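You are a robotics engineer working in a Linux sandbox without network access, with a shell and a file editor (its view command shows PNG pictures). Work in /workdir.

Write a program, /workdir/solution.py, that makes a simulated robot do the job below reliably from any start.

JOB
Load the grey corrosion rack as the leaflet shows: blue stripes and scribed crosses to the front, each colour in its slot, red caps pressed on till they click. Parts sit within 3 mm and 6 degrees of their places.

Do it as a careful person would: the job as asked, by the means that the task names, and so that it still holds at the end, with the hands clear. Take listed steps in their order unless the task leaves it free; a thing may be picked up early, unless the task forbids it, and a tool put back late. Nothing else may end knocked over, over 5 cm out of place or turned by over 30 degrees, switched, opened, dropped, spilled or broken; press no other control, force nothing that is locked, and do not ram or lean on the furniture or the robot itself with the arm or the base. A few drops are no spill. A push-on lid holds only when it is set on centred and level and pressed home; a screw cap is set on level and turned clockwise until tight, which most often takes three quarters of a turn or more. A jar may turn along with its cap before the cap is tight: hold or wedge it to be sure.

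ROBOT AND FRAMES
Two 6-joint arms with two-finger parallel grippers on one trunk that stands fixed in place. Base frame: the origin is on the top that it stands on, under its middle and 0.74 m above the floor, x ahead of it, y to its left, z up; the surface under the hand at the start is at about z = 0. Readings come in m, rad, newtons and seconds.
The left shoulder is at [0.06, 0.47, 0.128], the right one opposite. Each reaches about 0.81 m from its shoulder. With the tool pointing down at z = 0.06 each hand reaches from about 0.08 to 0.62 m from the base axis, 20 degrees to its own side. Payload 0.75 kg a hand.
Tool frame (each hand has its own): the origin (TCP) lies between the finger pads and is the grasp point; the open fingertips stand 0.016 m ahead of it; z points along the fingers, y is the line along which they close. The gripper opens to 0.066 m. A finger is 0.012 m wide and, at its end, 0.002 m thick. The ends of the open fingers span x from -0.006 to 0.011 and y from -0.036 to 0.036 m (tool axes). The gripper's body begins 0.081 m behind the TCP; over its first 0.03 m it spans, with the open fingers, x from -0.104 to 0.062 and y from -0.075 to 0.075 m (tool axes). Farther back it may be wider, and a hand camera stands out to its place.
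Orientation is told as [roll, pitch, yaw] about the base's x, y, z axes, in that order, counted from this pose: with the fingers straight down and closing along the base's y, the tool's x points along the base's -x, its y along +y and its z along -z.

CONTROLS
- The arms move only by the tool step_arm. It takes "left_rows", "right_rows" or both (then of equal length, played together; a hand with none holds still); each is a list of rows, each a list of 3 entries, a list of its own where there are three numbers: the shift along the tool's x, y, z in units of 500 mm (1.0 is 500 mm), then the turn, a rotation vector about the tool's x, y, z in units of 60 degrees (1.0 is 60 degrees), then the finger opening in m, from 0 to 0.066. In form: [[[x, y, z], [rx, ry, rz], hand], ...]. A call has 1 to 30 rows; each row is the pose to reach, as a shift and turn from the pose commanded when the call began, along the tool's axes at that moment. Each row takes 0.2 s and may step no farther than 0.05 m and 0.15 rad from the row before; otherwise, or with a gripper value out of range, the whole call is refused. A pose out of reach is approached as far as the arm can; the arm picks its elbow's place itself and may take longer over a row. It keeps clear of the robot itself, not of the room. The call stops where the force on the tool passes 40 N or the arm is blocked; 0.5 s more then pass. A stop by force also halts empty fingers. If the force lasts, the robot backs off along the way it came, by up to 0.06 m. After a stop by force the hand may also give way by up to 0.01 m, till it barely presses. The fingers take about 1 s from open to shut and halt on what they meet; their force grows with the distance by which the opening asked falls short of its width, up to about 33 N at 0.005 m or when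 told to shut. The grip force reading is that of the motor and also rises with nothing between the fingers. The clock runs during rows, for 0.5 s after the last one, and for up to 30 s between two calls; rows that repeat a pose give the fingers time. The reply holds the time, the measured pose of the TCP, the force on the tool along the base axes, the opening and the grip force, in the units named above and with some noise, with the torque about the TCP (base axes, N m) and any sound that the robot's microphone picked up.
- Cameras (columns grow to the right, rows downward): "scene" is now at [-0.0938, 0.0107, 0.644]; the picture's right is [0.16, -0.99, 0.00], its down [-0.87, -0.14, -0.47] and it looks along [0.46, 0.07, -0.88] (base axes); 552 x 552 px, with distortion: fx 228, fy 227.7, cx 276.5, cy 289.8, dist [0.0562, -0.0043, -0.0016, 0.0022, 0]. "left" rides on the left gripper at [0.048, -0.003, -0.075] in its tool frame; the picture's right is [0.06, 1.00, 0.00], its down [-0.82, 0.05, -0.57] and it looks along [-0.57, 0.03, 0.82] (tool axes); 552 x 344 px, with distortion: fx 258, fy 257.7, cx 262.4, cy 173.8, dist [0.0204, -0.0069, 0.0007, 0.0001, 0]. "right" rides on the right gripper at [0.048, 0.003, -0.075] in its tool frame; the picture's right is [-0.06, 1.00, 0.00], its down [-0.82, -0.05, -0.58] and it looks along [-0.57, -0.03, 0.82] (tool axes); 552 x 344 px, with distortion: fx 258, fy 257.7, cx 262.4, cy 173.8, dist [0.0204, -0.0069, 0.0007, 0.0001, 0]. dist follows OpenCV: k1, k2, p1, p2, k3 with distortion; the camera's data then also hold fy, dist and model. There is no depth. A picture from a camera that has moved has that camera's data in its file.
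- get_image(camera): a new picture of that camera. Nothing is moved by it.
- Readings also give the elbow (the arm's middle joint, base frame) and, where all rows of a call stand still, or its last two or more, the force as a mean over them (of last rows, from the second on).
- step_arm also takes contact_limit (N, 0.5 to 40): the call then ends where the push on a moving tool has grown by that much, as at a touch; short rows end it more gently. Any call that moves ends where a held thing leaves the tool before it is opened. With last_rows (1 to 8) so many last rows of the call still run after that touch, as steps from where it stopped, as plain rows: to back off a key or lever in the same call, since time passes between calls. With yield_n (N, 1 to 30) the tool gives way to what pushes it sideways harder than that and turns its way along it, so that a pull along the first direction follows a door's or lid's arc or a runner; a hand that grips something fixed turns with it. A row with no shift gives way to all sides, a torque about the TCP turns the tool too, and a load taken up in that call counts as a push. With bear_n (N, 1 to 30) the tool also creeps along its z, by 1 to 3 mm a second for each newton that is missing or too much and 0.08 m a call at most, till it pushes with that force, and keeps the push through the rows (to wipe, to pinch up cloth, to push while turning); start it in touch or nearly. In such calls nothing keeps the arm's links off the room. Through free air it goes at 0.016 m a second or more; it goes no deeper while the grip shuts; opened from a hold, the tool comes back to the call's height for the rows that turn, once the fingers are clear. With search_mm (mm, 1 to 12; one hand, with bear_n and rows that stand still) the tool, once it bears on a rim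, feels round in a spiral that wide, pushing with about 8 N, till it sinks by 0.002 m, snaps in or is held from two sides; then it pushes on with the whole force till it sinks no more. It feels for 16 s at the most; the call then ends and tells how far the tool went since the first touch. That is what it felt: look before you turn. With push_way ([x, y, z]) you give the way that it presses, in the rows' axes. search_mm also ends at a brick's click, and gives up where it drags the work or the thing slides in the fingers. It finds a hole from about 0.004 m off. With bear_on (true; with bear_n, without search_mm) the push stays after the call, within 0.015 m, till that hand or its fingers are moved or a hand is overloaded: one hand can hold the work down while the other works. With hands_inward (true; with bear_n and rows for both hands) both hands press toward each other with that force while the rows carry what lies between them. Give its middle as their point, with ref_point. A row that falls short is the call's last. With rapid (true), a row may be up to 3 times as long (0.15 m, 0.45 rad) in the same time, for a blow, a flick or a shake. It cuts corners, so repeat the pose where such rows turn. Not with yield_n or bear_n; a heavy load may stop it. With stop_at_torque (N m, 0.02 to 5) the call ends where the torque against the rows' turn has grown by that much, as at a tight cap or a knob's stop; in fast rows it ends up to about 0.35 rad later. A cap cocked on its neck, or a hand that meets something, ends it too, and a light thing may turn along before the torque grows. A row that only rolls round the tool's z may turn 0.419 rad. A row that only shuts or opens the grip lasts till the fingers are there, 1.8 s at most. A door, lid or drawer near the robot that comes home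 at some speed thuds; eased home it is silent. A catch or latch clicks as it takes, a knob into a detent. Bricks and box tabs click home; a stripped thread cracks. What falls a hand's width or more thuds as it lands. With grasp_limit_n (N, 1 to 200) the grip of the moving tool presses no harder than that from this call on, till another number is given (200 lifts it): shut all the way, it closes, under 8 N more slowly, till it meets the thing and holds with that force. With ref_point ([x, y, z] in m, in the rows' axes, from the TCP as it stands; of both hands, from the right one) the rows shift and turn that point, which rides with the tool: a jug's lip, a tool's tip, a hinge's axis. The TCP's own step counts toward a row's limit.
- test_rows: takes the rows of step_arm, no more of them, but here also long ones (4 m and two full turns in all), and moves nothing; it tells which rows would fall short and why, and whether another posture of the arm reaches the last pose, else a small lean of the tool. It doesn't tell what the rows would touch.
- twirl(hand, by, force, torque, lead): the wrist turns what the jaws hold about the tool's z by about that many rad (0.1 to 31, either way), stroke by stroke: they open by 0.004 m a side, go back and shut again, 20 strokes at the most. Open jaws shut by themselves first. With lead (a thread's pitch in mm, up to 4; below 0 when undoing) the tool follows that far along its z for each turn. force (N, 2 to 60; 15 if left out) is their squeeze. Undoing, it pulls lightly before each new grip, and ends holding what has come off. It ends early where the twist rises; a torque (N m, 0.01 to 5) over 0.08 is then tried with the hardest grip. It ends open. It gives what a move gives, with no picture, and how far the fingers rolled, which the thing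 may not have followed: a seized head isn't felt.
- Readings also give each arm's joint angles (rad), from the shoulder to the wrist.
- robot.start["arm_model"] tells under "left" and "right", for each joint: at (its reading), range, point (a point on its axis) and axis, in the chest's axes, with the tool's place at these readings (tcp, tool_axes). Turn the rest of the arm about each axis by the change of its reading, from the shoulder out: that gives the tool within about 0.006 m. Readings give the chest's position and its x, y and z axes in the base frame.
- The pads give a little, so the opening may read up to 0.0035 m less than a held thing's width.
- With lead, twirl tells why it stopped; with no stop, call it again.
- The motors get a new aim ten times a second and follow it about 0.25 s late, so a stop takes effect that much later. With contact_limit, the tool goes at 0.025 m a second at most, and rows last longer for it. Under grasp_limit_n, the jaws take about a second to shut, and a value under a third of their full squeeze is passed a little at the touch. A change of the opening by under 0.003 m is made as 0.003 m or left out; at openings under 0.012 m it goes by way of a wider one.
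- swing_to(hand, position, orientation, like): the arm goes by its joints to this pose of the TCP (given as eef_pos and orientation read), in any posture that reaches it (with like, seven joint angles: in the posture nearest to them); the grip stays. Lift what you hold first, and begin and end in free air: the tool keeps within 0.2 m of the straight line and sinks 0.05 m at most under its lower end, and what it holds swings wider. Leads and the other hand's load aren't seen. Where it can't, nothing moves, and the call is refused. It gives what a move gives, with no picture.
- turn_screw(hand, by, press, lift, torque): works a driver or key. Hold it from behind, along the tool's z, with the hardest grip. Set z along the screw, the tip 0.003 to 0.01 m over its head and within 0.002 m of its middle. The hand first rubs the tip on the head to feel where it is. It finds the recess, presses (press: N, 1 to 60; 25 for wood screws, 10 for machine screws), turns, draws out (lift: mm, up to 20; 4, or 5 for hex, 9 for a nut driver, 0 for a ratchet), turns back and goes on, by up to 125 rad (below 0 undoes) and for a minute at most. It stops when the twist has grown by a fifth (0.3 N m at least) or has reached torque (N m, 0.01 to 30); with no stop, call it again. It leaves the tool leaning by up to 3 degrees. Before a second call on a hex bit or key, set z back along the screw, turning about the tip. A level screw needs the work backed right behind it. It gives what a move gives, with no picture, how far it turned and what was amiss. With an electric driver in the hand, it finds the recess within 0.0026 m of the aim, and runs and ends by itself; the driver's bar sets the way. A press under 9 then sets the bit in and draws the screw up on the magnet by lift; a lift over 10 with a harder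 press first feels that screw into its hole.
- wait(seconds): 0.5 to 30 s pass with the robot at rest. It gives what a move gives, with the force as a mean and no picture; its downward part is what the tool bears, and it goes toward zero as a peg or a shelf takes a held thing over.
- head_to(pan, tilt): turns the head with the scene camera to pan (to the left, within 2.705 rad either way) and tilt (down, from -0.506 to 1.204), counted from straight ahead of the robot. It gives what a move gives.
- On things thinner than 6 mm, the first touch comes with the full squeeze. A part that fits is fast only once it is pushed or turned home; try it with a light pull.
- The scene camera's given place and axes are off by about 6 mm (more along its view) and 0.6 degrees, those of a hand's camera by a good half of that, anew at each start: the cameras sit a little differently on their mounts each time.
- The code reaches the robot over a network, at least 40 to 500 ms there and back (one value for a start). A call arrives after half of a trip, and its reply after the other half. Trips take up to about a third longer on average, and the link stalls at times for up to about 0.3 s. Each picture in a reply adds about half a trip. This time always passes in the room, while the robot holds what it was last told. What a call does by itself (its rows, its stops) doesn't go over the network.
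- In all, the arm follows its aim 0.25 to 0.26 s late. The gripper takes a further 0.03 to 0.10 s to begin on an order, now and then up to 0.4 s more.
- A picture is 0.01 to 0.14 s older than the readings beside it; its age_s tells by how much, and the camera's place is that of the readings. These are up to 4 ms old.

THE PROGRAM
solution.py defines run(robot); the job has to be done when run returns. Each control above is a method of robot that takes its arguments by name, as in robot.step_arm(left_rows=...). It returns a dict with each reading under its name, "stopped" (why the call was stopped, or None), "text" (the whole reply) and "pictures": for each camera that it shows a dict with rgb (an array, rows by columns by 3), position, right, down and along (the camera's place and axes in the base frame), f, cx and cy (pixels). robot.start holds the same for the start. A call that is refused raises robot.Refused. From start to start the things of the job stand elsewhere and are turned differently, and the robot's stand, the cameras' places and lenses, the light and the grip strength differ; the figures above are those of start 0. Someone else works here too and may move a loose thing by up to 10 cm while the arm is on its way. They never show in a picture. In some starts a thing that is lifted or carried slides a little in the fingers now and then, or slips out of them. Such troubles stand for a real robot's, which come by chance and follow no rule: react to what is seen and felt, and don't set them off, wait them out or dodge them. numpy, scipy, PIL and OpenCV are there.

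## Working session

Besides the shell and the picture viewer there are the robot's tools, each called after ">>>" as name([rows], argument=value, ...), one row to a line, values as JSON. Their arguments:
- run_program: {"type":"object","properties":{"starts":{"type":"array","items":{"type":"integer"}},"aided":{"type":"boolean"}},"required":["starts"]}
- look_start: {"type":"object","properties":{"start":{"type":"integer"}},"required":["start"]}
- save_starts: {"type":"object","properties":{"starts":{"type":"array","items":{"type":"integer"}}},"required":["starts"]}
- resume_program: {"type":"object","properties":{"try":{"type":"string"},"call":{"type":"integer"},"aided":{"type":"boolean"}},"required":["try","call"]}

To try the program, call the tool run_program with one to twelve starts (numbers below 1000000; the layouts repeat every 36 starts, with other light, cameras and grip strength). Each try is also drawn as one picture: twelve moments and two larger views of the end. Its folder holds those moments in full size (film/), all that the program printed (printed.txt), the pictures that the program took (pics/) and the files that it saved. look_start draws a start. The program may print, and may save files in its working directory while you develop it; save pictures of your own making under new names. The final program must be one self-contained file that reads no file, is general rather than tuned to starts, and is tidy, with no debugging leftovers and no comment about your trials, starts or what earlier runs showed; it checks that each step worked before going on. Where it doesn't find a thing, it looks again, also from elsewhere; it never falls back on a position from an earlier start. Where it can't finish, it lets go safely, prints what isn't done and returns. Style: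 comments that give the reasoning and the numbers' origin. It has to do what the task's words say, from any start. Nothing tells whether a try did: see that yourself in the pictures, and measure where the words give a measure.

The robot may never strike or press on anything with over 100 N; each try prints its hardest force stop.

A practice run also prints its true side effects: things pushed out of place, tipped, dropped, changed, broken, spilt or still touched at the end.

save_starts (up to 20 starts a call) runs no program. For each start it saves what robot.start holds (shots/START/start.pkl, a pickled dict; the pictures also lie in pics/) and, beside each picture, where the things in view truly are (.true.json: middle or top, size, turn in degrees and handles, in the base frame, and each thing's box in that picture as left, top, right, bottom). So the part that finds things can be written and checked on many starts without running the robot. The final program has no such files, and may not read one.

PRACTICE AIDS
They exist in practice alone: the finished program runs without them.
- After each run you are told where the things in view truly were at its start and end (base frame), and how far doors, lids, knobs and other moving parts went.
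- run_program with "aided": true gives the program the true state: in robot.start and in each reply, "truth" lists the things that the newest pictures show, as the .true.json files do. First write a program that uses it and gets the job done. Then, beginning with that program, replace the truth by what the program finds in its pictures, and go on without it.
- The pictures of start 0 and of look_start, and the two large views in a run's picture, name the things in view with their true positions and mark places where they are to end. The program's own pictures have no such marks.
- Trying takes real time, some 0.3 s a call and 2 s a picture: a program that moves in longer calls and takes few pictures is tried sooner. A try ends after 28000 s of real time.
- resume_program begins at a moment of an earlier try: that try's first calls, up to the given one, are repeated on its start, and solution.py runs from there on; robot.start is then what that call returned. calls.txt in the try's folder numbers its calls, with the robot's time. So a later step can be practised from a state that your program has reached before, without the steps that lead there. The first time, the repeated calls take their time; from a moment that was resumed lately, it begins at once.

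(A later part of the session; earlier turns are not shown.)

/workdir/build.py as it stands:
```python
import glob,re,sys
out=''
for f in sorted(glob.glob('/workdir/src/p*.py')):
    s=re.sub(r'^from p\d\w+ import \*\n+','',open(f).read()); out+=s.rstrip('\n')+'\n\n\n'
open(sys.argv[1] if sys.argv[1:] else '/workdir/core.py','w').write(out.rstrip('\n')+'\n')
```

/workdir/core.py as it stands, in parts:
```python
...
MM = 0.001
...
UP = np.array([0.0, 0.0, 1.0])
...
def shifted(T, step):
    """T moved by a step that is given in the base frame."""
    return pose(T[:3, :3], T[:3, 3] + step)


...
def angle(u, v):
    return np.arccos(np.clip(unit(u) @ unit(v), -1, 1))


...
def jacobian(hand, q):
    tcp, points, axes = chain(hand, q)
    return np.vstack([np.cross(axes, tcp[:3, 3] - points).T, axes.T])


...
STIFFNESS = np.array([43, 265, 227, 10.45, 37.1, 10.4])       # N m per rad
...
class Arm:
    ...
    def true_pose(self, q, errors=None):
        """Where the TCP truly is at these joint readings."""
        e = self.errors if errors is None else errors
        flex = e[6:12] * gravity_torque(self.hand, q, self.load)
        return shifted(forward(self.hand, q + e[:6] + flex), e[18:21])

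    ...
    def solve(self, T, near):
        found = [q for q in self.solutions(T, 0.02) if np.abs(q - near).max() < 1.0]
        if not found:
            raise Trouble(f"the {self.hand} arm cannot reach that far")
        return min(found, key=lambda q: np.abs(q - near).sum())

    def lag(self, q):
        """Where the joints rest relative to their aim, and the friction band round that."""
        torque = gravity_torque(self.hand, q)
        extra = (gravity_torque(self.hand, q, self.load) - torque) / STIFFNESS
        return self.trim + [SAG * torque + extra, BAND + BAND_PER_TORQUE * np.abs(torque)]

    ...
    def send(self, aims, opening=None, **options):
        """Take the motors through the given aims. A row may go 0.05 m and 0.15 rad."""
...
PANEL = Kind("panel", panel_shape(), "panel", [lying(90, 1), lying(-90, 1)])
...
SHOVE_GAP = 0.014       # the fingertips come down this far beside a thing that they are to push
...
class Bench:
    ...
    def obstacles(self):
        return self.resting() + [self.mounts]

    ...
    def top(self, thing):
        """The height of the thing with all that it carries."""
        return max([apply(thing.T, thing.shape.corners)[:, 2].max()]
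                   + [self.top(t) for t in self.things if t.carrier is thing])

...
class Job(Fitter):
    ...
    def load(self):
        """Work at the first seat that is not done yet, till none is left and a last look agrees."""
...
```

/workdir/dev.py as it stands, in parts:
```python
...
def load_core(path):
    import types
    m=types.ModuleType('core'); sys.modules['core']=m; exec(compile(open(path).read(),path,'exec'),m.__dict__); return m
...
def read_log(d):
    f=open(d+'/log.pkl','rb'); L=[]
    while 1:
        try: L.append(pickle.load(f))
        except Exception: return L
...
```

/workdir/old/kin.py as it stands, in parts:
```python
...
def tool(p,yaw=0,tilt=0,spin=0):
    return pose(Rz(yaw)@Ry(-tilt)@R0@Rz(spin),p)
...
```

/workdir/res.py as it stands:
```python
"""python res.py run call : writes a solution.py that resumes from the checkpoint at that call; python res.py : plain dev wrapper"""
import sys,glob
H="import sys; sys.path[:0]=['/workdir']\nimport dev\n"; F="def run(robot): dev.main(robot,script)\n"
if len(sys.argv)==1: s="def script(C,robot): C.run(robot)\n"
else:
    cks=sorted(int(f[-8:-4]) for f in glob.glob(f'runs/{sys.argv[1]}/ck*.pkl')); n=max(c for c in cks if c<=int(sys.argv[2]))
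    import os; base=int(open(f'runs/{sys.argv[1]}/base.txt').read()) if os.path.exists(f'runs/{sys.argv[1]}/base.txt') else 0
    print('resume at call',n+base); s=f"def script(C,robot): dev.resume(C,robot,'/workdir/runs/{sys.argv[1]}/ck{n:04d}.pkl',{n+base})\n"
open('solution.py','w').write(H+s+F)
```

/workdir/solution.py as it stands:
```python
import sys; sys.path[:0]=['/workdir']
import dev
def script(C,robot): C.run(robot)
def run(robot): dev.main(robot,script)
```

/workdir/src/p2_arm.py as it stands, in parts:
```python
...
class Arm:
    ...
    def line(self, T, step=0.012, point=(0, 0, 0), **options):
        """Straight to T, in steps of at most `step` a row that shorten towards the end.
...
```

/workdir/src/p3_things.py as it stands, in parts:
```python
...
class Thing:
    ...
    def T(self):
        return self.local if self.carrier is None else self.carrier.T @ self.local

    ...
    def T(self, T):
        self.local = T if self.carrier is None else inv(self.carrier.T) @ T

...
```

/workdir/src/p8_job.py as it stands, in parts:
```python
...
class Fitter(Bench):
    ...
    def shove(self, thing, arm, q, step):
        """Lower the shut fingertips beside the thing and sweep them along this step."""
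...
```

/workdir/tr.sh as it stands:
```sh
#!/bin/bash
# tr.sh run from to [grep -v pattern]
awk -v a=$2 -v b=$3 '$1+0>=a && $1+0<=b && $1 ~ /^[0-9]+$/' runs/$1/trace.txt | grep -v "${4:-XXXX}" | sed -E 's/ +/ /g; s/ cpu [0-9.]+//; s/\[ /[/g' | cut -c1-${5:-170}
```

View /workdir/v/a.png

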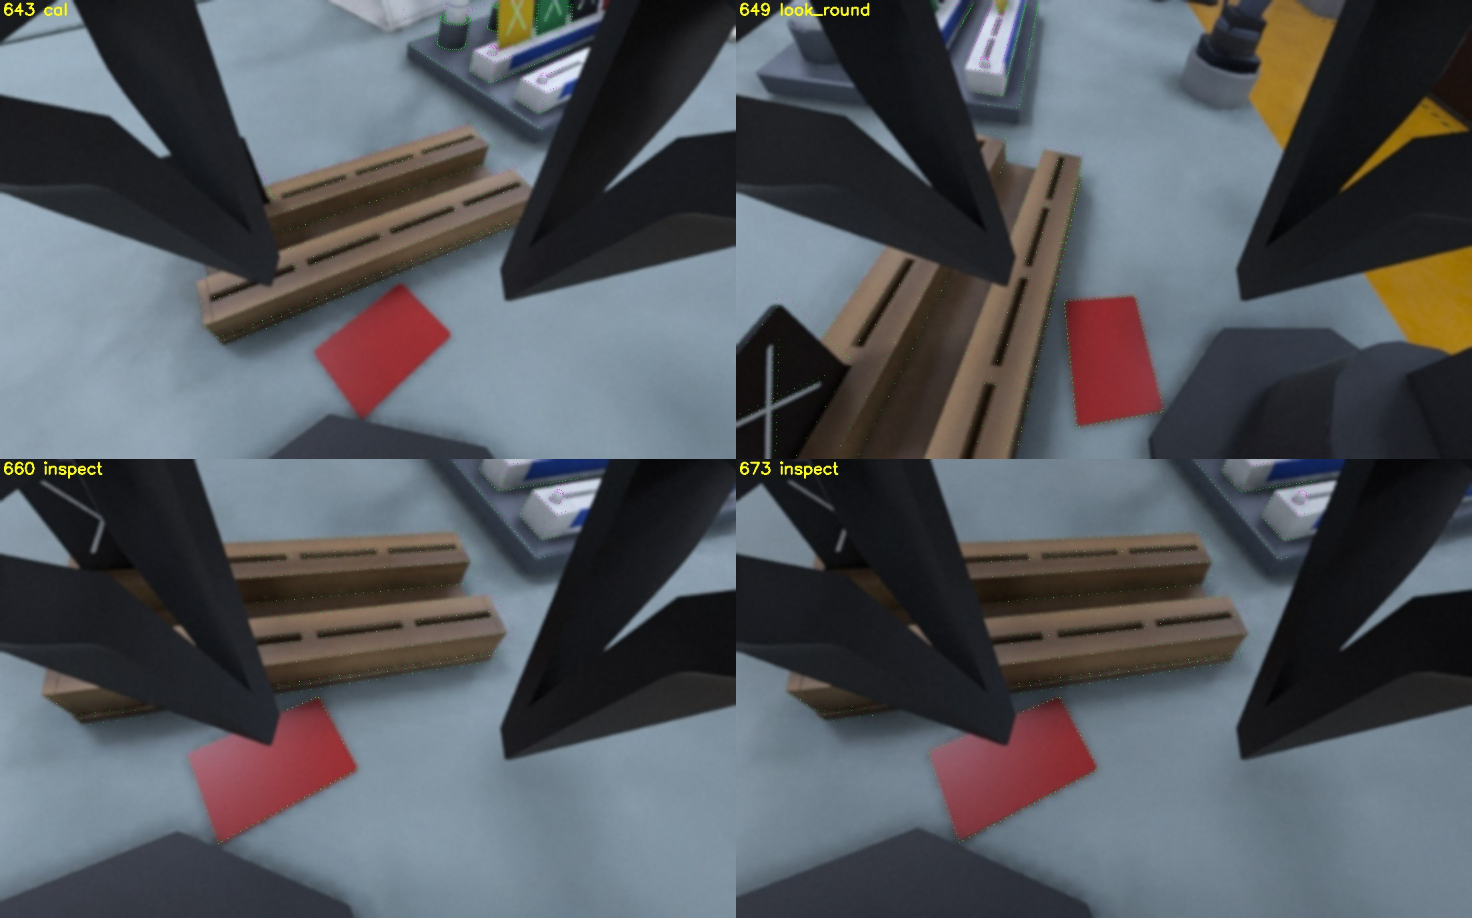

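```bash
cd /workdir; python pa.py <<'E'
@@ 8
        arm.line(shifted(start, step), 4 * MM)
====
        if thing.kind is PANEL:
            # Lying flat it is only 2 mm high, so the fingertips have to brush the top.
            start = shifted(start, -UP * 10 * MM)
            arm.line(start, 3 * MM)
        arm.line(shifted(start, step), 4 * MM)
E
cat inj.py; cat mkinj.sh; sed -n 75,184p src/p2_arm.py; python res.py 037_start52 650
```

```text
"""Practice only: let go of parts just after they were lifted, to exercise the recovery."""
import numpy as np, dev
def inject(C,robot,plan):
    rng=np.random.default_rng(dev.start_no()+plan.get('seed',0)); left={k:v for k,v in plan.items() if k!='seed'}; pick=C.Job.pick; done=[]
    def dropping(j,p):
        pick(j,p); name=p.thing.kind.name
        if left.get(name,0)<=0 or p.thing in done or rng.random()<.3: return
        left[name]-=1; done.append(p.thing); arm=p.arm
        way=p.seat.pose()[:3,3]-arm.T[:3,3]; way[2]=0
        step=C.UP*rng.uniform(0,.05)+C.unit(way)*rng.choice([0,1])*rng.uniform(0,.03)+np.r_[rng.normal(0,.002,2),0]
        try: arm.line(C.shifted(arm.T,step),rest=False)
        except C.Trouble: pass
        dev.T('INJECT',p.thing,(p.thing.middle*1e3).round(),(step*1e3).round())
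        arm.fingers(min(arm.gap+.008,.066)); arm.fingers(0.0)
        raise C.Trouble(f'TEST drop of the {name}')
    C.Job.pick=dropping
#!/bin/bash
cat > solution.py <<X
import sys; sys.path[:0]=['/workdir']
import dev, inj
def script(C,robot): inj.inject(C,robot,dict($1)); C.run(robot)
def run(robot): dev.main(robot,script)
X
    def command(self, control, aim, **arguments):
        try:
            reply = control(**arguments)
        except self.robot.Refused as refusal:
            raise Trouble(f"a move of the {self.hand} arm was refused: {refusal}") from None
        self.read(reply)
        why = reply["stopped"] or "out of reach" in reply["text"] and "a row was out of its reach"
        self.aim, self.anchored = aim, not why
        if why:
            self.aim, self.stops = self.q - self.lag(self.q)[0], self.stops + 1
            raise Trouble(f"the {self.hand} arm was stopped: {why}")

    def send(self, aims, opening=None, **options):
        """Take the motors through the given aims. A row may go 0.05 m and 0.15 rad."""
        def rows_between(a, b):
            if not exceeds(difference(forward(self.hand, a), forward(self.hand, b)), 48, 8.3):
                return [b]
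            return rows_between(a, (a + b) / 2) + rows_between((a + b) / 2, b)

        aims = [q for pair in zip([self.aim] + aims, aims) for q in rows_between(*pair)]
        self.opening = self.opening if opening is None else opening
        for k in range(0, len(aims), 30):
            start, part = forward(self.hand, self.aim), aims[k:k + 30]
            steps = [difference(start, forward(self.hand, q)) for q in part]
            rows = [[list(x[:3] / 0.5), list(x[3:] / (60 * DEG)), float(self.opening)] for x in steps]
            self.command(self.robot.step_arm, part[-1], **{self.hand + "_rows": rows}, **options)

    def follow(self, path, rest=True, learn=False):
        """Lead each joint along the path by its friction band. To rest, the aims then go back to
        the middle of the bands, where the joints do not creep on. What a move through free air
        misses by can serve to trim sag and bands."""
        before, lead, aims = self.q, np.zeros(6), []
        for q in path:
            sag, band = self.lag(q)
            lead, before = np.clip(lead + (q - before) / 0.0015, -1, 1), q
            aims.append(q - sag + band * lead)
        self.send(aims + [aims[-1], aims[-1], path[-1] - sag] * rest)
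        if learn:
            miss = np.clip(self.q - path[-1], -0.006, 0.006)
            self.trim = np.clip(self.trim + 0.2 * miss * [np.abs(lead), -lead], [-1.5 * BAND, -0.5 * BAND], 1.5 * BAND)

    def line(self, T, step=0.012, point=(0, 0, 0), **options):
        """Straight to T, in steps of at most `step` a row that shorten towards the end.
        Shoulder and elbow jump rather than turn by less than 3 or 4 mrad; so they then stay as
        they are, and the wrist brings `point` (tool axes) over its place instead."""
        x = difference(self.T, T)
        rows = int(max(np.linalg.norm(x[:3]) / step, np.linalg.norm(x[3:]) / 0.08) * 1.4) + 1
        path = [self.q]
        for s in np.arange(1, rows + 1) / rows:
            path.append(self.solve(nudged(self.T, x * (1 - (1 - s) ** 1.4)), path[-1]))
        path = np.array(path[1:])
        still = np.abs(path - self.q).max(0) < (0, 0.003, 0.004, 0, 0, 0)
        if still.any():
            J = jacobian(self.hand, self.q)
            J[:3] += np.cross(J[3:].T, self.T[:3, :3] @ point).T
            J /= np.array([0.3 * MM, 0.3 * MM, 2 * MM, 0.01, 0.01, 0.01])[:, None]
            left_out = (path - self.q)[:, still]
            path[:, ~still] += np.linalg.lstsq(J[:, ~still], J[:, still] @ left_out.T, rcond=0.01)[0].T
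            path[:, still] -= left_out
        self.follow(path, **options)

    def settle(self, T, points, tolerance, slack):
        """Go to T, and again till these points (tool axes) are over their places. A height that
        is within the slack is kept, so that the coarse shoulder need not move once more.
        Returns False if the hand has come down on something; in free air it ends 5 mm high at most."""
        rise = 0.0
        for attempt in range(5):
            self.line(shifted(T, UP * rise), point=np.mean(points, 0), learn=True)
            miss = apply(self.T, points) - apply(T, points)
            if miss[:, 2].mean() > 8 * MM:
                return False
            level = abs(miss[:, 2].mean()) < slack
            if level and np.hypot(*miss.T[:2]).max() < tolerance * (1 + attempt / 4):
                break
            rise = miss[:, 2].mean() * level
        return True

    def glide(self, corners):
        """Through free air, straight in joint space from each of the postures to the next."""
        path = [self.q]
        for a, b in zip([self.q] + corners, corners):
            poses = [forward(self.hand, q) for q in np.linspace(a, b, 6)]
            steps = np.array([difference(*pair) for pair in zip(poses, poses[1:])]).reshape(-1, 2, 3)
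            # The lead over friction takes up some of the way that a row may go.
            rows = int(5 * (np.linalg.norm(steps, axis=2) / (0.038, 0.125)).max()) + 1
            shares = (np.arange(rows + 1) + 0.5) / rows if rows > 2 else np.arange(1, rows + 1) / rows
            path += [a + (b - a) * share for share in shares.clip(0, 1)]
        self.follow(path[1:], rest=False)
        if np.linalg.norm(self.T[:3, 3] - self.true_pose(path[-1])[:3, 3]) > 0.008:
            self.anchor(self.solve(self.true_pose(path[-1]), self.q))

    def anchor(self, q):
        """Rows count from the pose last commanded, which is unknown at the start and after a stop.
        A swing to a posture close by makes it known."""
        aim = q - self.lag(q)[0]
        T = forward(self.hand, aim)
        self.command(self.robot.swing_to, aim, hand=self.hand, position=list(T[:3, 3]),
                     orientation=list(Rotation.from_matrix(T[:3, :3] @ FINGERS_DOWN).as_euler("xyz")),
                     like=list(np.insert(aim * JOINT_SIGN[self.hand], 2, 0.0)))

    def fingers(self, opening, **options):
        self.send([self.aim] * 2, opening, **options)

    def grips(self, width):
        """The pads give, so the opening reads about 1 mm less than the width of what they hold."""
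        return abs(self.gap + 0.7 * MM - width) < 2.5 * MM and self.gap > 0.5 * MM

    def relax(self):
        """Aim at where the arm is, so that it neither presses nor springs when it lets go."""
        self.send([self.q - self.lag(self.q)[0]])
resume at call 649
```

>>> resume_program(try="037_start52", call=649)

```text
start 52: the program ran to its end; ended at 1699 s after 150 calls; force stops 0; side effects: none; picture: runs/038_start52/film.png
truly, at the start (base frame, m): slotted bar middle [0.393, 0.401, 0.011], turned 89.0 degrees; slotted bar middle [0.505, 0.372, 0.011], turned -98.0 degrees; scribed panel middle [0.312, 0.42, 0.051], turned -100.0 degrees; scribed panel middle [0.249, 0.43, 0.051], turned -100.0 degrees; scribed panel middle [0.292, 0.301, 0.051], turned -100.0 degrees; scribed panel middle [0.229, 0.312, 0.051], turned -100.0 degrees; scribed panel middle [0.282, 0.242, 0.051], turned -100.0 degrees; scribed panel middle [0.219, 0.253, 0.051], turned -100.0 degrees; scribed panel middle [0.302, 0.361, 0.051], turned -100.0 degrees; scribed panel middle [0.239, 0.371, 0.051], turned -100.0 degrees; rod sample middle [0.278, -0.368, 0.057], turned -92.0 degrees; measuring tube middle [0.441, -0.302, 0.06], turned -92.0 degrees; fog funnel middle [0.369, -0.425, 0.046], turned 64.0 degrees; rod sample middle [0.276, -0.418, 0.057], turned -92.0 degrees; measuring tube middle [0.437, -0.398, 0.06], turned -92.0 degrees; fog funnel middle [0.138, -0.046, 0.036], turned -2.0 degrees
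truly, at the end (base frame, m): slotted bar middle [0.288, -0.005, 0.034], turned -90.0 degrees; slotted bar middle [0.354, -0.005, 0.034], turned -90.0 degrees; scribed panel middle [0.298, 0.085, 0.064], turned -90.0 degrees; scribed panel middle [0.363, -0.096, 0.064], turned -90.0 degrees; scribed panel middle [0.298, -0.036, 0.064], turned -90.0 degrees; scribed panel middle [0.298, -0.095, 0.064], turned -90.0 degrees; scribed panel middle [0.364, 0.084, 0.064], turned -90.0 degrees; scribed panel middle [0.363, 0.025, 0.064], turned -90.0 degrees; scribed panel middle [0.363, -0.036, 0.064], turned -90.0 degrees; scribed panel middle [0.172, 0.364, 0.001], turned -176.0 degrees; rod sample middle [0.43, 0.03, 0.07], turned -15.0 degrees; measuring tube middle [0.43, 0.107, 0.073], turned 1.0 degrees; fog funnel middle [0.43, -0.117, 0.121], turned 103.0 degrees; rod sample middle [0.43, -0.04, 0.07], turned -59.0 degrees; measuring tube middle [0.43, -0.117, 0.073], turned -59.0 degrees; fog funnel middle [0.43, 0.107, 0.121], turned 15.0 degrees
Trying again, as the left arm was stopped: a row was out of its reach. x10; Not done: panels of the front row. x1
```

```bash
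cd /workdir; ./tr.sh 038_start52 0 45 'fit' 150; python - <<'E'
import dev
L=dev.read_log('runs/038_start52')
for i,e in enumerate(L[:20]):
    if isinstance(e[2],dict) and 'reach' in e[2].get('text',''): print(i,e[0],len(e[1].get('left_rows',[])),e[2]['text'][:900]); print(e[2]['left_joint angles'])
E
sed -n 1,74p src/p2_arm.py
```

```text
 0 0 choose 
 1 1353 fingers 0 -> 0.0
 3 1359 line [-1.8 0.1 -0.1] 5mrad gap 0.0 ~
 4 1361 line [-1.1 -0.7 -0. ] 3mrad gap 0.0 
 5 1363 line [-0.7 -1.1 4. ] 5mrad gap 0.0 
 6 1367 line [23.1 36.3 4.3] 26mrad gap 0.0 
 6 1367 shove red panel -> the left arm was stopped: a row was out of its reach
 6 1367 PRINT Trying again, as the left arm was stopped: a row was out of its reach.
 6 1367 RECOVER
 11 1374 recognise red panel 1.78 [165.1 398.9 1. ] [0.1 -1. 0. ]
 13 1381 fingers 66 -> 66.1
 21 1394 recognise red panel 1.94 [171.1 326.3 1.2] [-0.1 1. -0. ]
 21 1394 recognise red panel 1.57 [167.7 401.9 1.1] [0.1 -1. -0. ]
 21 1394 recognise red panel 1.86 [166.1 401.5 1. ] [0.1 -1. 0. ]
 21 1394 make_out red panel 0.84 [168.6 364.1 1.2] [-0.07, 1.0, -0.0]
 21 1394 look_round red panel -> 0.84
 21 1394 track_down red panel -> True
 21 1394 relocate -> None
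 21 1394 choose 
 22 1409 fingers 0 -> 0.0
 24 1414 line [-0.9 0.4 -0.7] 5mrad gap 0.0 ~
 25 1416 line [-0.9 0.5 -0.6] 3mrad gap 0.0 
 26 1419 line [-0.7 0.4 4.1] 5mrad gap 0.0 
 26 1419 shove red panel -> the left arm was stopped: a row was out of its reach
 26 1419 PRINT Trying again, as the left arm was stopped: a row was out of its reach.
 26 1419 RECOVER
 31 1426 relocate -> None
 31 1426 choose 
 32 1432 fingers 0 -> 0.0
 34 1436 line [-1.1 1.3 0.6] 7mrad gap 0.0 ~
 35 1439 line [-1.6 0.9 0.3] 5mrad gap 0.0 
 36 1440 line [0.4 -0.6 0. ] 8mrad gap 0.0 
 37 1442 line [0.4 -0.6 4.2] 6mrad gap 0.0 
 37 1442 shove red panel -> the left arm was stopped: a row was out of its reach
 37 1442 PRINT Trying again, as the left arm was stopped: a row was out of its reach.
 37 1442 RECOVER
 42 1450 relocate -> None
 42 1450 choose 
 43 1456 fingers 0 -> 0.0
 45 1460 line [0.8 0.9 0.3] 5mrad gap 0.0 ~
6 step_arm 29 clock: 1366.8
left_eef_pos: [0.1984, 0.4011, 0.0166]
left_orientation: [0.021, -0.031, -0.366]
left_ft_force: [2.8, 12.3, 19.0]
left_wrist_torque: [0.3, 0.03, -0.2]
left_opening: 0.0
left_grip_force: 23.5
left_joint angles: [0.492, -0.408, 0.0, 2.759, -0.037, 0.764, 0.152]
left_elbow: [0.0031, 0.501, 0.427]
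left hand out of reach, approached as far as the arm can: row 12 (row 12: the arm would meet the robot's body; short by 0.003 m and 0.0 rad)
right_eef_pos: [0.2544, -0.5532, 0.2786]
right_orientation: [-0.042, -0.017, 0.061]
right_ft_force: [0.6, -0.3, -0.5]
right_wrist_torque: [-0.02, -0.01, -0.03]
right_opening: 0.0661
right_grip_force: 0.1
right_joint angles: [-0.375, -0.494, 0.0, 1.871, -0.031, 1.73, -0.442]
right_elbow: [-0.0241, -0.4369, 0.42]
left joints allow a turn about the tool's z of: [0.524, -0.175]
chest position: [0.0, 0.0001, 0.128]
chest axes: [[1.0, 0.0, 0.0001], [0.
[0.492, -0.408, 0.0, 2.759, -0.037, 0.764, 0.152]
from p1_geometry import *


# ----------------------------------------------------------------------------------------------
# Moving one arm precisely in spite of its soft joints
# ----------------------------------------------------------------------------------------------

# Each joint behaves like a spring with dry friction: it rests below its aim in proportion to the
# gravity torque, and trails it by a fixed band in the direction in which it last turned. The
# figures (rad per N m, rad) come from comparing aims with joint readings.
SAG = np.array([0, 2.25, 1.7, 0, 4, 0]) * 1e-3
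BAND = np.array([2, 4, 6.5, 3, 3.5, 3]) * 1e-3
BAND_PER_TORQUE = np.array([0, 1.1, 0, 0, 0, 0]) * 1e-3
STIFFNESS = np.array([43, 265, 227, 10.45, 37.1, 10.4])       # N m per rad
WIDE_OPEN = 0.066
CAUGHT = 2              # a held thing that stops the arm so often is caught, and must not be dragged on


class Arm:
    def __init__(self, robot, hand):
        self.robot, self.hand = robot, hand
        # Calibration: joint offsets, joint flex per N m, camera mount error, shift of the base.
        self.errors = np.zeros(21)
        self.held, self.grasp, self.load, self.clicked = None, None, 0.0, False
        self.watching = False               # whether its camera is trained on the other hand's work
        self.stops = 0                      # how often it was stopped since it last took something
        self.trim = np.zeros((2, 6))        # what this arm's sag and bands differ by from the above
        self.mount = None                   # the camera's nominal pose in the tool frame
        self.tied = np.eye(4)               # error of the tool's pose when the held thing was measured
        self.read(robot.start)
        self.aim, self.opening, self.anchored = self.q.copy(), WIDE_OPEN, False

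    def read(self, reply):
        """Take in the readings. The TCP's pose has more digits than the joints, so use both."""
        get = lambda name: np.array(reply[f"{self.hand}_{name}"], float)
        q = get("joint angles")[[0, 1, 3, 4, 5, 6]] * JOINT_SIGN[self.hand]
        R = Rotation.from_euler("xyz", get("orientation")).as_matrix() @ FINGERS_DOWN
        T = forward(self.hand, q)
        weight = 1 / np.repeat([1e-4, 4e-4], 3)
        miss = np.r_[get("eef_pos") - T[:3, 3], vector_of(R @ T[:3, :3].T)] * weight
        J = jacobian(self.hand, q) * weight[:, None]
        self.q = q + np.linalg.solve(J.T @ J + np.eye(6) / 5e-4 ** 2, J.T @ miss)
        self.T, self.gap, self.reply = self.true_pose(self.q), float(get("opening")), reply
        self.clicked |= any(word in str(reply.get("heard")) for word in ("snap", "click"))

    def true_pose(self, q, errors=None):
        """Where the TCP truly is at these joint readings."""
        e = self.errors if errors is None else errors
        flex = e[6:12] * gravity_torque(self.hand, q, self.load)
        return shifted(forward(self.hand, q + e[:6] + flex), e[18:21])

    def camera_pose(self, q, errors=None):
        e = self.errors if errors is None else errors
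        return nudged(self.true_pose(q, e) @ self.mount, e[12:18])

    def solutions(self, T, margin=0.08):
        """Joint readings at which the TCP truly is at T."""
        e = self.errors
        found = [q - e[:6] for q in postures(self.hand, shifted(T, -e[18:21]))]
        return [q - e[6:12] * gravity_torque(self.hand, q, self.load) for q in found
                if np.all(q > JOINT_LOW + margin) and np.all(q < JOINT_HIGH - margin)]

    def solve(self, T, near):
        found = [q for q in self.solutions(T, 0.02) if np.abs(q - near).max() < 1.0]
        if not found:
            raise Trouble(f"the {self.hand} arm cannot reach that far")
        return min(found, key=lambda q: np.abs(q - near).sum())

    def lag(self, q):
        """Where the joints rest relative to their aim, and the friction band round that."""
        torque = gravity_torque(self.hand, q)
        extra = (gravity_torque(self.hand, q, self.load) - torque) / STIFFNESS
        return self.trim + [SAG * torque + extra, BAND + BAND_PER_TORQUE * np.abs(torque)]
```

```bash
cd /workdir; grep -l "out of its reach" runs/0[23]*/trace.txt | tr '\n' ' '; grep -n "class Thing" -A32 src/p3_things.py | head -60; python pa.py <<'E'
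@@ 6
def shoves(arms, thing, obstacles):
====
def lies_flat(thing):
    return thing.kind is PANEL and abs(thing.T[2, 0]) > 0.99


def shoves(arms, thing, obstacles):
@@ 6
        tip[2], step, options = skin[:, 2].min() + 2 * MM, way * (length + SHOVE_GAP), []
        for arm, tilt in product(arms, range(0, 50, 8)):
====
        if lies_flat(thing):
            tip = thing.middle + way * 0.01
        tip[2], step, options = skin[:, 2].min() + 2 * MM, way * (length + SHOVE_GAP), []
        for arm, tilt in product(arms, range(-24, 50, 8)):
@@ 8
        if thing.kind is PANEL:
            # Lying flat it is only 2 mm high, so the fingertips have to brush the top.
            start = shifted(start, -UP * 10 * MM)
====
        if lies_flat(thing):
            # Too low to be pushed, it is dragged: aiming 4 mm into it presses with 5 to 15 N.
            start = shifted(start, -UP * 9 * MM)
@@ 9
            options = list(shoves(self.arms, thing, self.obstacles()))
            if options:
                return self.shove(thing, *min(options, key=lambda option: option[0] + 30 * np.linalg.norm(option[3]))[1:])
====
            # Short shoves come first, and those in a direction that has not been tried yet.
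            options = [(cost + 30 * np.linalg.norm(step) + 2 * sum(angle(step, s) < 0.3 for s in thing.shoved), arm, q, step)
                       for cost, arm, q, step in shoves(self.arms, thing, self.obstacles())]
            if options:
                return self.shove(thing, *min(options, key=lambda option: option[0])[1:])
@@ 8
        start = arm.true_pose(q)
====
        start = arm.true_pose(q)
        thing.shoved.append(step)
E
```

```text
runs/038_start52/trace.txt 257:class Thing:
258-    """A thing rests on the table, or moves with its carrier: another thing, or an arm."""
259-
260-    def __init__(self, kind, T, carrier=None, colour=None):
261-        self.kind, self.shape, self.colour = kind, kind.shape, colour or kind.colour
262-        self.carrier, self.local = carrier, T
263-        self.seat = None
264-        self.doubt = 0.0            # how far its place may be off
265-        self.askew = False          # in its seat, but not home
266-        self.clicked = False
267-        self.last_seen = None       # where it was before it went astray
268-        self.haunts = {}            # the seats that it has been in or on its way to, and its pose there
269-        self.failures = []          # arm, grasp and seat of each move of it that went wrong
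270-
271-    @property
272-    def T(self):
273-        return self.local if self.carrier is None else self.carrier.T @ self.local
274-
275-    @T.setter
276-    def T(self, T):
277-        self.local = T if self.carrier is None else inv(self.carrier.T) @ T
278-
279-    @property
280-    def middle(self):
281-        return apply(self.T, self.shape.middle)
282-
283-    @property
284-    def astray(self):
285-        return self.middle[0] > NOWHERE[0, 3] / 2
286-
287-    def put(self, T, carrier=None, seat=None):
288-        self.carrier, self.seat, self.askew = carrier, seat, False
289-        self.T = T
```

```bash
cd /workdir; python pa.py <<'E'
@@ 3
        self.failures = []          # arm, grasp and seat of each move of it that went wrong
====
        self.failures = []          # arm, grasp and seat of each move of it that went wrong
        self.shoved = []            # the steps by which it has been shoved
E
cat > t.py <<'E'
import dev,numpy as np,sys,time
C=dev.load_core('core.py')
j,a=dev.load(C,sys.argv[1])
t=[t for t in j.things if t.kind is C.PANEL and not t.seat][0]; print(t,t.middle*1e3)
t0=time.time()
for cost,arm,q,step in C.shoves(j.arms,t,j.obstacles()): print(round(cost,2),arm.hand,q.round(2).tolist(),(step*1e3).round())
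print(time.time()-t0)
E
python t.py runs/037_start52/ck0649.pkl; python res.py 037_start52 650
```

```text
red panel [175.5 380.6   1.3]
0.27 left [-0.73, -0.29, 2.65, 0.0, 0.91, 0.1] [-37. -64.   0.]
0.27 left [-0.73, -0.29, 2.65, 0.0, 0.91, 0.1] [-52. -90.   0.]
3.652276039123535
resume at call 649
```

>>> resume_program(try="037_start52", call=649)

```text
start 52: the program ran to its end; ended at 1679 s after 138 calls; force stops 10, the hardest at 48 N; side effects: none; picture: runs/039_start52/film.png
truly, at the start (base frame, m): slotted bar middle [0.393, 0.401, 0.011], turned 89.0 degrees; slotted bar middle [0.505, 0.372, 0.011], turned -98.0 degrees; scribed panel middle [0.312, 0.42, 0.051], turned -100.0 degrees; scribed panel middle [0.249, 0.43, 0.051], turned -100.0 degrees; scribed panel middle [0.292, 0.301, 0.051], turned -100.0 degrees; scribed panel middle [0.229, 0.312, 0.051], turned -100.0 degrees; scribed panel middle [0.282, 0.242, 0.051], turned -100.0 degrees; scribed panel middle [0.219, 0.253, 0.051], turned -100.0 degrees; scribed panel middle [0.302, 0.361, 0.051], turned -100.0 degrees; scribed panel middle [0.239, 0.371, 0.051], turned -100.0 degrees; rod sample middle [0.278, -0.368, 0.057], turned -92.0 degrees; measuring tube middle [0.441, -0.302, 0.06], turned -92.0 degrees; fog funnel middle [0.369, -0.425, 0.046], turned 64.0 degrees; rod sample middle [0.276, -0.418, 0.057], turned -92.0 degrees; measuring tube middle [0.437, -0.398, 0.06], turned -92.0 degrees; fog funnel middle [0.138, -0.046, 0.036], turned -2.0 degrees
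truly, at the end (base frame, m): slotted bar middle [0.288, -0.005, 0.034], turned -90.0 degrees; slotted bar middle [0.354, -0.005, 0.034], turned -90.0 degrees; scribed panel middle [0.298, 0.085, 0.064], turned -90.0 degrees; scribed panel middle [0.363, -0.096, 0.064], turned -90.0 degrees; scribed panel middle [0.298, -0.036, 0.064], turned -90.0 degrees; scribed panel middle [0.298, -0.095, 0.064], turned -90.0 degrees; scribed panel middle [0.364, 0.084, 0.064], turned -90.0 degrees; scribed panel middle [0.363, 0.025, 0.064], turned -90.0 degrees; scribed panel middle [0.363, -0.036, 0.064], turned -90.0 degrees; scribed panel middle [0.181, 0.379, 0.001], turned -174.0 degrees; rod sample middle [0.43, 0.03, 0.07], turned -15.0 degrees; measuring tube middle [0.43, 0.107, 0.073], turned 1.0 degrees; fog funnel middle [0.43, -0.117, 0.121], turned 103.0 degrees; rod sample middle [0.43, -0.04, 0.07], turned -59.0 degrees; measuring tube middle [0.43, -0.117, 0.073], turned -59.0 degrees; fog funnel middle [0.43, 0.107, 0.121], turned 15.0 degrees
Trying again, as the left arm was stopped: stopped in row 6 (left hand x1; Trying again, as the left arm was stopped: stopped in row 5 (left hand x1; Trying again, as the left arm was stopped: stopped in row 6 (left hand x3; Trying again, as the left arm was stopped: stopped in row 5 (left hand x1; Trying again, as the left arm was stopped: stopped in row 6 (left hand x3; Trying again, as the left arm was stopped: stopped in row 6 (left hand x1; Not done: panels of the front row. x1
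```

```bash
cd /workdir; ./tr.sh 039_start52 0 22 'fit' 170; python - <<'E'
import dev,numpy as np
L=dev.read_log('runs/039_start52')
for i,e in enumerate(L[:8]):
    if isinstance(e[2],dict) and 'left_ft_force' in e[2]: print(i,e[0],len(e[1].get('left_rows',[])),e[2]['left_eef_pos'],e[2]['left_ft_force'],e[2]['left_joint angles'])
L=dev.read_log('runs/038_start52')
for i,e in enumerate(L[:8]):
    if isinstance(e[2],dict) and 'left_ft_force' in e[2]: print(i,e[0],len(e[1].get('left_rows',[])),e[2]['left_eef_pos'],e[2]['left_ft_force'],e[2]['left_joint angles'])
E
```

```text
 0 0 choose 
 1 1353 fingers 0 -> 0.0
 3 1358 line [-1.1 1.3 -0.2] 4mrad gap 0.0 ~
 4 1360 line [-0.7 -0.3 0. ] 2mrad gap 0.0 
 5 1362 !! step_arm stopped in row 6 (left hand): the force on the tool passed its limit at 48 N (the readings are from after the stop); the commanded pose is now the mea
 5 1362 line [-0.4 -0.8 6.2] 1mrad gap 0.3 
 5 1362 shove red panel -> the left arm was stopped: stopped in row 6 (left hand): the force on the tool passed its limit at 48 N (the readings are from after the stop); 
 5 1362 PRINT Trying again, as the left arm was stopped: stopped in row 6 (left hand): the force on the tool passed its limit at 48 N (the readings are from after the sto
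 5 1362 RECOVER
 10 1370 relocate -> None
 10 1370 choose 
 11 1378 fingers 0 -> 0.0
 13 1382 line [-0.8 1.7 -0.8] 5mrad gap 0.0 ~
 14 1384 line [-0.9 1.8 -0.7] 5mrad gap 0.0 
 15 1386 line [-0. -0.2 0.6] 6mrad gap 0.0 
 16 1388 !! step_arm stopped in row 5 (left hand): the force on the tool passed its limit at 45 N (the readings are from after the stop); the commanded pose is now the me
 16 1388 line [-0.5 0.1 5.8] 6mrad gap 0.0 
 16 1388 shove red panel -> the left arm was stopped: stopped in row 5 (left hand): the force on the tool passed its limit at 45 N (the readings are from after the stop);
 16 1388 PRINT Trying again, as the left arm was stopped: stopped in row 5 (left hand): the force on the tool passed its limit at 45 N (the readings are from after the st
 16 1388 RECOVER
 21 1396 relocate -> None
 21 1396 choose 
 22 1403 fingers 0 -> 0.0
0 start 0 [0.2034, 0.4057, 0.1434] [2.8, -1.0, 2.3] [0.244, -0.525, 0.0, 2.363, 0.14, 1.485, -1.607]
1 step_arm 2 [0.2033, 0.4058, 0.1432] [-1.6, 0.5, -0.8] [0.243, -0.525, 0.0, 2.365, 0.141, 1.485, -1.607]
2 step_arm 11 [0.1844, 0.3624, 0.0804] [1.6, -0.2, 4.8] [0.717, -0.435, 0.0, 2.517, -0.005, 1.187, -0.105]
3 step_arm 3 [0.1795, 0.3653, 0.0409] [0.6, 0.1, 4.4] [0.724, -0.349, 0.0, 2.611, -0.005, 1.007, -0.098]
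4 step_arm 6 [0.1779, 0.3652, 0.0212] [-1.3, 0.9, -3.6] [0.731, -0.286, 0.0, 2.648, -0.005, 0.909, -0.096]
5 step_arm 8 [0.1783, 0.3649, 0.0183] [0.9, -1.7, 0.2] [0.731, -0.276, 0.0, 2.651, -0.003, 0.892, -0.096]
6 swing_to 0 [0.1783, 0.3649, 0.0184] [1.5, -1.6, -1.3] [0.731, -0.276, 0.0, 2.651, -0.003, 0.892, -0.096]
7 swing_to 0 [0.1783, 0.3649, 0.0184] [1.8, -1.5, -1.4] [0.731, -0.276, 0.0, 2.651, -0.003, 0.892, -0.096]
0 start 0 [0.2034, 0.4057, 0.1437] [2.3, -1.7, 2.0] [0.244, -0.525, 0.0, 2.363, 0.14, 1.485, -1.607]
1 step_arm 2 [0.2033, 0.4058, 0.1435] [-2.2, 0.1, 0.0] [0.243, -0.525, 0.0, 2.365, 0.141, 1.485, -1.607]
2 step_arm 15 [0.2105, 0.4304, 0.0817] [1.5, -0.3, 4.5] [0.262, -0.588, 0.0, 2.604, -0.003, 1.117, -0.098]
3 step_arm 3 [0.2104, 0.4302, 0.042] [2.0, -0.9, 4.3] [0.262, -0.483, 0.0, 2.695, -0.003, 0.922, -0.098]
4 step_arm 6 [0.2112, 0.4293, 0.022] [1.8, 0.3, -2.6] [0.271, -0.408, 0.0, 2.731, -0.009, 0.808, -0.084]
5 step_arm 8 [0.2116, 0.4288, 0.0163] [-9.7, 0.7, 28.5] [0.265, -0.382, 0.0, 2.742, 0.0, 0.771, -0.099]
6 step_arm 29 [0.1984, 0.4011, 0.0166] [2.8, 12.3, 19.0] [0.492, -0.408, 0.0, 2.759, -0.037, 0.764, 0.152]
7 swing_to 0 [0.1984, 0.4012, 0.0167] [-2.1, 1.2, 4.0] [0.492, -0.41, 0.0, 2.759, -0.035, 0.764, 0.147]
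```

```bash
cd /workdir; python pa.py <<'E'
@@ 2
    def anchor(self, q):
====
    def wipe(self, step):
        """Bear down lightly on what lies just below the hand, and then move along this step."""
        path = [self.solve(shifted(self.T, step * share), self.q) for share in np.linspace(-0.3, 1, 28).clip(0)]
        self.send([q - self.lag(q)[0] for q in path], bear_n=6, push_way=list(-self.T[2, :3]))
        self.anchor(self.q)

    def give(self):
        """How far the hand yields upwards per newton: from 0.15 mm near its base to over 1 mm."""
        return (jacobian(self.hand, self.q)[2] ** 2 / STIFFNESS).sum()

    def anchor(self, q):
@@ 8
        if lies_flat(thing):
            # Too low to be pushed, it is dragged: aiming 4 mm into it presses with 5 to 15 N.
            start = shifted(start, -UP * 9 * MM)
            arm.line(start, 3 * MM)
        arm.line(shifted(start, step), 4 * MM)
====
        if lies_flat(thing):
            arm.wipe(step)      # it is too low to be pushed, so the fingertips drag it
        else:
            arm.line(shifted(start, step), 4 * MM)
@@ 8
            arm.line(shifted(tool(), -UP * 6 * MM), 2 * MM)
====
            arm.line(shifted(tool(), -UP * (4 * MM + 3 * arm.give())), 2 * MM)
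E
python res.py 037_start52 650
```

```text
resume at call 649
```

>>> resume_program(try="037_start52", call=649)

```text
start 52: the program ran to its end; ended at 1523 s after 59 calls; force stops 0; side effects: none; picture: runs/040_start52/film.png
truly, at the start (base frame, m): slotted bar middle [0.393, 0.401, 0.011], turned 89.0 degrees; slotted bar middle [0.505, 0.372, 0.011], turned -98.0 degrees; scribed panel middle [0.312, 0.42, 0.051], turned -100.0 degrees; scribed panel middle [0.249, 0.43, 0.051], turned -100.0 degrees; scribed panel middle [0.292, 0.301, 0.051], turned -100.0 degrees; scribed panel middle [0.229, 0.312, 0.051], turned -100.0 degrees; scribed panel middle [0.282, 0.242, 0.051], turned -100.0 degrees; scribed panel middle [0.219, 0.253, 0.051], turned -100.0 degrees; scribed panel middle [0.302, 0.361, 0.051], turned -100.0 degrees; scribed panel middle [0.239, 0.371, 0.051], turned -100.0 degrees; rod sample middle [0.278, -0.368, 0.057], turned -92.0 degrees; measuring tube middle [0.441, -0.302, 0.06], turned -92.0 degrees; fog funnel middle [0.369, -0.425, 0.046], turned 64.0 degrees; rod sample middle [0.276, -0.418, 0.057], turned -92.0 degrees; measuring tube middle [0.437, -0.398, 0.06], turned -92.0 degrees; fog funnel middle [0.138, -0.046, 0.036], turned -2.0 degrees
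truly, at the end (base frame, m): slotted bar middle [0.288, -0.004, 0.034], turned -90.0 degrees; slotted bar middle [0.354, -0.005, 0.034], turned -90.0 degrees; scribed panel middle [0.311, 0.42, 0.051], turned -100.0 degrees; scribed panel middle [0.363, -0.096, 0.064], turned -90.0 degrees; scribed panel middle [0.297, -0.035, 0.064], turned -90.0 degrees; scribed panel middle [0.297, -0.094, 0.064], turned -90.0 degrees; scribed panel middle [0.364, 0.084, 0.064], turned -90.0 degrees; scribed panel middle [0.363, 0.025, 0.064], turned -90.0 degrees; scribed panel middle [0.363, -0.036, 0.064], turned -90.0 degrees; scribed panel middle [0.204, 0.074, 0.001], turned -87.0 degrees; rod sample middle [0.43, 0.03, 0.07], turned -15.0 degrees; measuring tube middle [0.43, 0.107, 0.073], turned 1.0 degrees; fog funnel middle [0.43, -0.117, 0.121], turned 103.0 degrees; rod sample middle [0.43, -0.04, 0.07], turned -59.0 degrees; measuring tube middle [0.43, -0.117, 0.073], turned -59.0 degrees; fog funnel middle [0.43, 0.107, 0.121], turned 15.0 degrees
Trying again, as the red panel was taken by the wrong end. x1; Trying again, as there is no free spot for the red panel. x19; Not done: panels of the front row. x1
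```

```bash
cd /workdir; ./tr.sh 040_start52 0 62 'fit' 200 | head -60; ls runs/040_start52/ov runs/040_start52/*.pkl | tr '\n' ' '
```

```text
 0 0 choose 
 1 1353 fingers 0 -> 0.0
 3 1358 line [-1. 0.9 0.2] 2mrad gap 0.0 ~
 4 1360 line [-0.9 0.1 0.2] 2mrad gap 0.0 
 7 1371 line [0.6 -0.4 1.1] 7mrad gap 0.0 ~
 7 1371 shove red panel -> None
 9 1375 fingers 66 -> 66.1
 11 1377 recognise red panel 2.01 [133.9 357.9 1. ] [0.1 -1. 0. ]
 11 1377 inspect red panel -> True
 11 1377 choose 
 11 1377 MOVE left red panel [134. 358. 1.] -> [213. 251. 14.] cost 9.2 (g5.4 pick 2.2 put 1.6) slant 90 cam low open 64 depth 17 q [-1.1 -0.2 2.6 0. 0.7 0.4] [-1.9 0.4 2.7 -1.7 -1.6 0.1]
 12 1381 fingers 64 -> 66.1
 15 1386 look_again red panel -> True
 16 1388 line [-0.4 0.3 0.2] 7mrad gap 66.1 ~
 17 1391 line [-1.4 1.5 -0.2] 4mrad gap 66.1 
 18 1393 line [-0. -0.2 0.2] 2mrad gap 66.1 
 19 1395 line [0.1 -1. 4.1] 10mrad gap 66.1 
 20 1398 fingers 0 -> 49.3
 21 1399 line [-0.1 0.3 0.8] 5mrad gap 49.0 ~
 25 1413 PRINT Trying again, as the red panel was taken by the wrong end.
 25 1413 RECOVER
 26 1416 fingers 0 -> 49.0
 26 1416 choose 
 26 1416 PRINT Trying again, as there is no free spot for the red panel.
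 26 1416 RECOVER
 27 1419 fingers 0 -> 49.0
 27 1419 choose 
 27 1419 PRINT Trying again, as there is no free spot for the red panel.
 27 1419 RECOVER
 28 1423 fingers 0 -> 49.0
 28 1423 choose 
 28 1423 PRINT Trying again, as there is no free spot for the red panel.
 28 1423 RECOVER
 29 1427 fingers 0 -> 49.0
 29 1427 choose 
 29 1427 PRINT Trying again, as there is no free spot for the red panel.
 29 1427 RECOVER
 30 1431 fingers 0 -> 49.0
 30 1431 choose 
 30 1431 PRINT Trying again, as there is no free spot for the red panel.
 30 1431 RECOVER
 31 1435 fingers 0 -> 49.0
 31 1435 choose 
 31 1435 PRINT Trying again, as there is no free spot for the red panel.
 31 1435 RECOVER
 32 1438 fingers 0 -> 49.0
 32 1438 choose 
 32 1438 PRINT Trying again, as there is no free spot for the red panel.
 32 1438 RECOVER
 33 1442 fingers 0 -> 49.0
 33 1442 choose 
 33 1442 PRINT Trying again, as there is no free spot for the red panel.
 33 1442 RECOVER
 34 1446 fingers 0 -> 49.0
 34 1446 choose 
 34 1446 PRINT Trying again, as there is no free spot for the red panel.
 34 1446 RECOVER
 35 1450 fingers 0 -> 49.0
 35 1450 choose 
 35 1450 PRINT Trying again, as there is no free spot for the red panel.
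runs/040_start52/ck0000.pkl runs/040_start52/ck0007.pkl runs/040_start52/ck0025.pkl runs/040_start52/ck0026.pkl runs/040_start52/ck0027.pkl runs/040_start52/ck0028.pkl runs/040_start52/ck0029.pkl runs/040_start52/ck0030.pkl runs/040_start52/ck0031.pkl runs/040_start52/ck0032.pkl runs/040_start52/ck0033.pkl runs/040_start52/ck0034.pkl runs/040_start52/ck0035.pkl runs/040_start52/ck0036.pkl runs/040_start52/ck0037.pkl runs/040_start52/ck0038.pkl runs/040_start52/ck0039.pkl runs/040_start52/ck0040.pkl runs/040_start52/ck0041.pkl runs/040_start52/ck0042.pkl runs/040_start52/ck0043.pkl runs/040_start52/ck0044.pkl runs/040_start52/log.pkl  runs/040_start52/ov: 0011.jpg 0015.jpg 0025.jpg 0051.jpg 0052.jpg 
```

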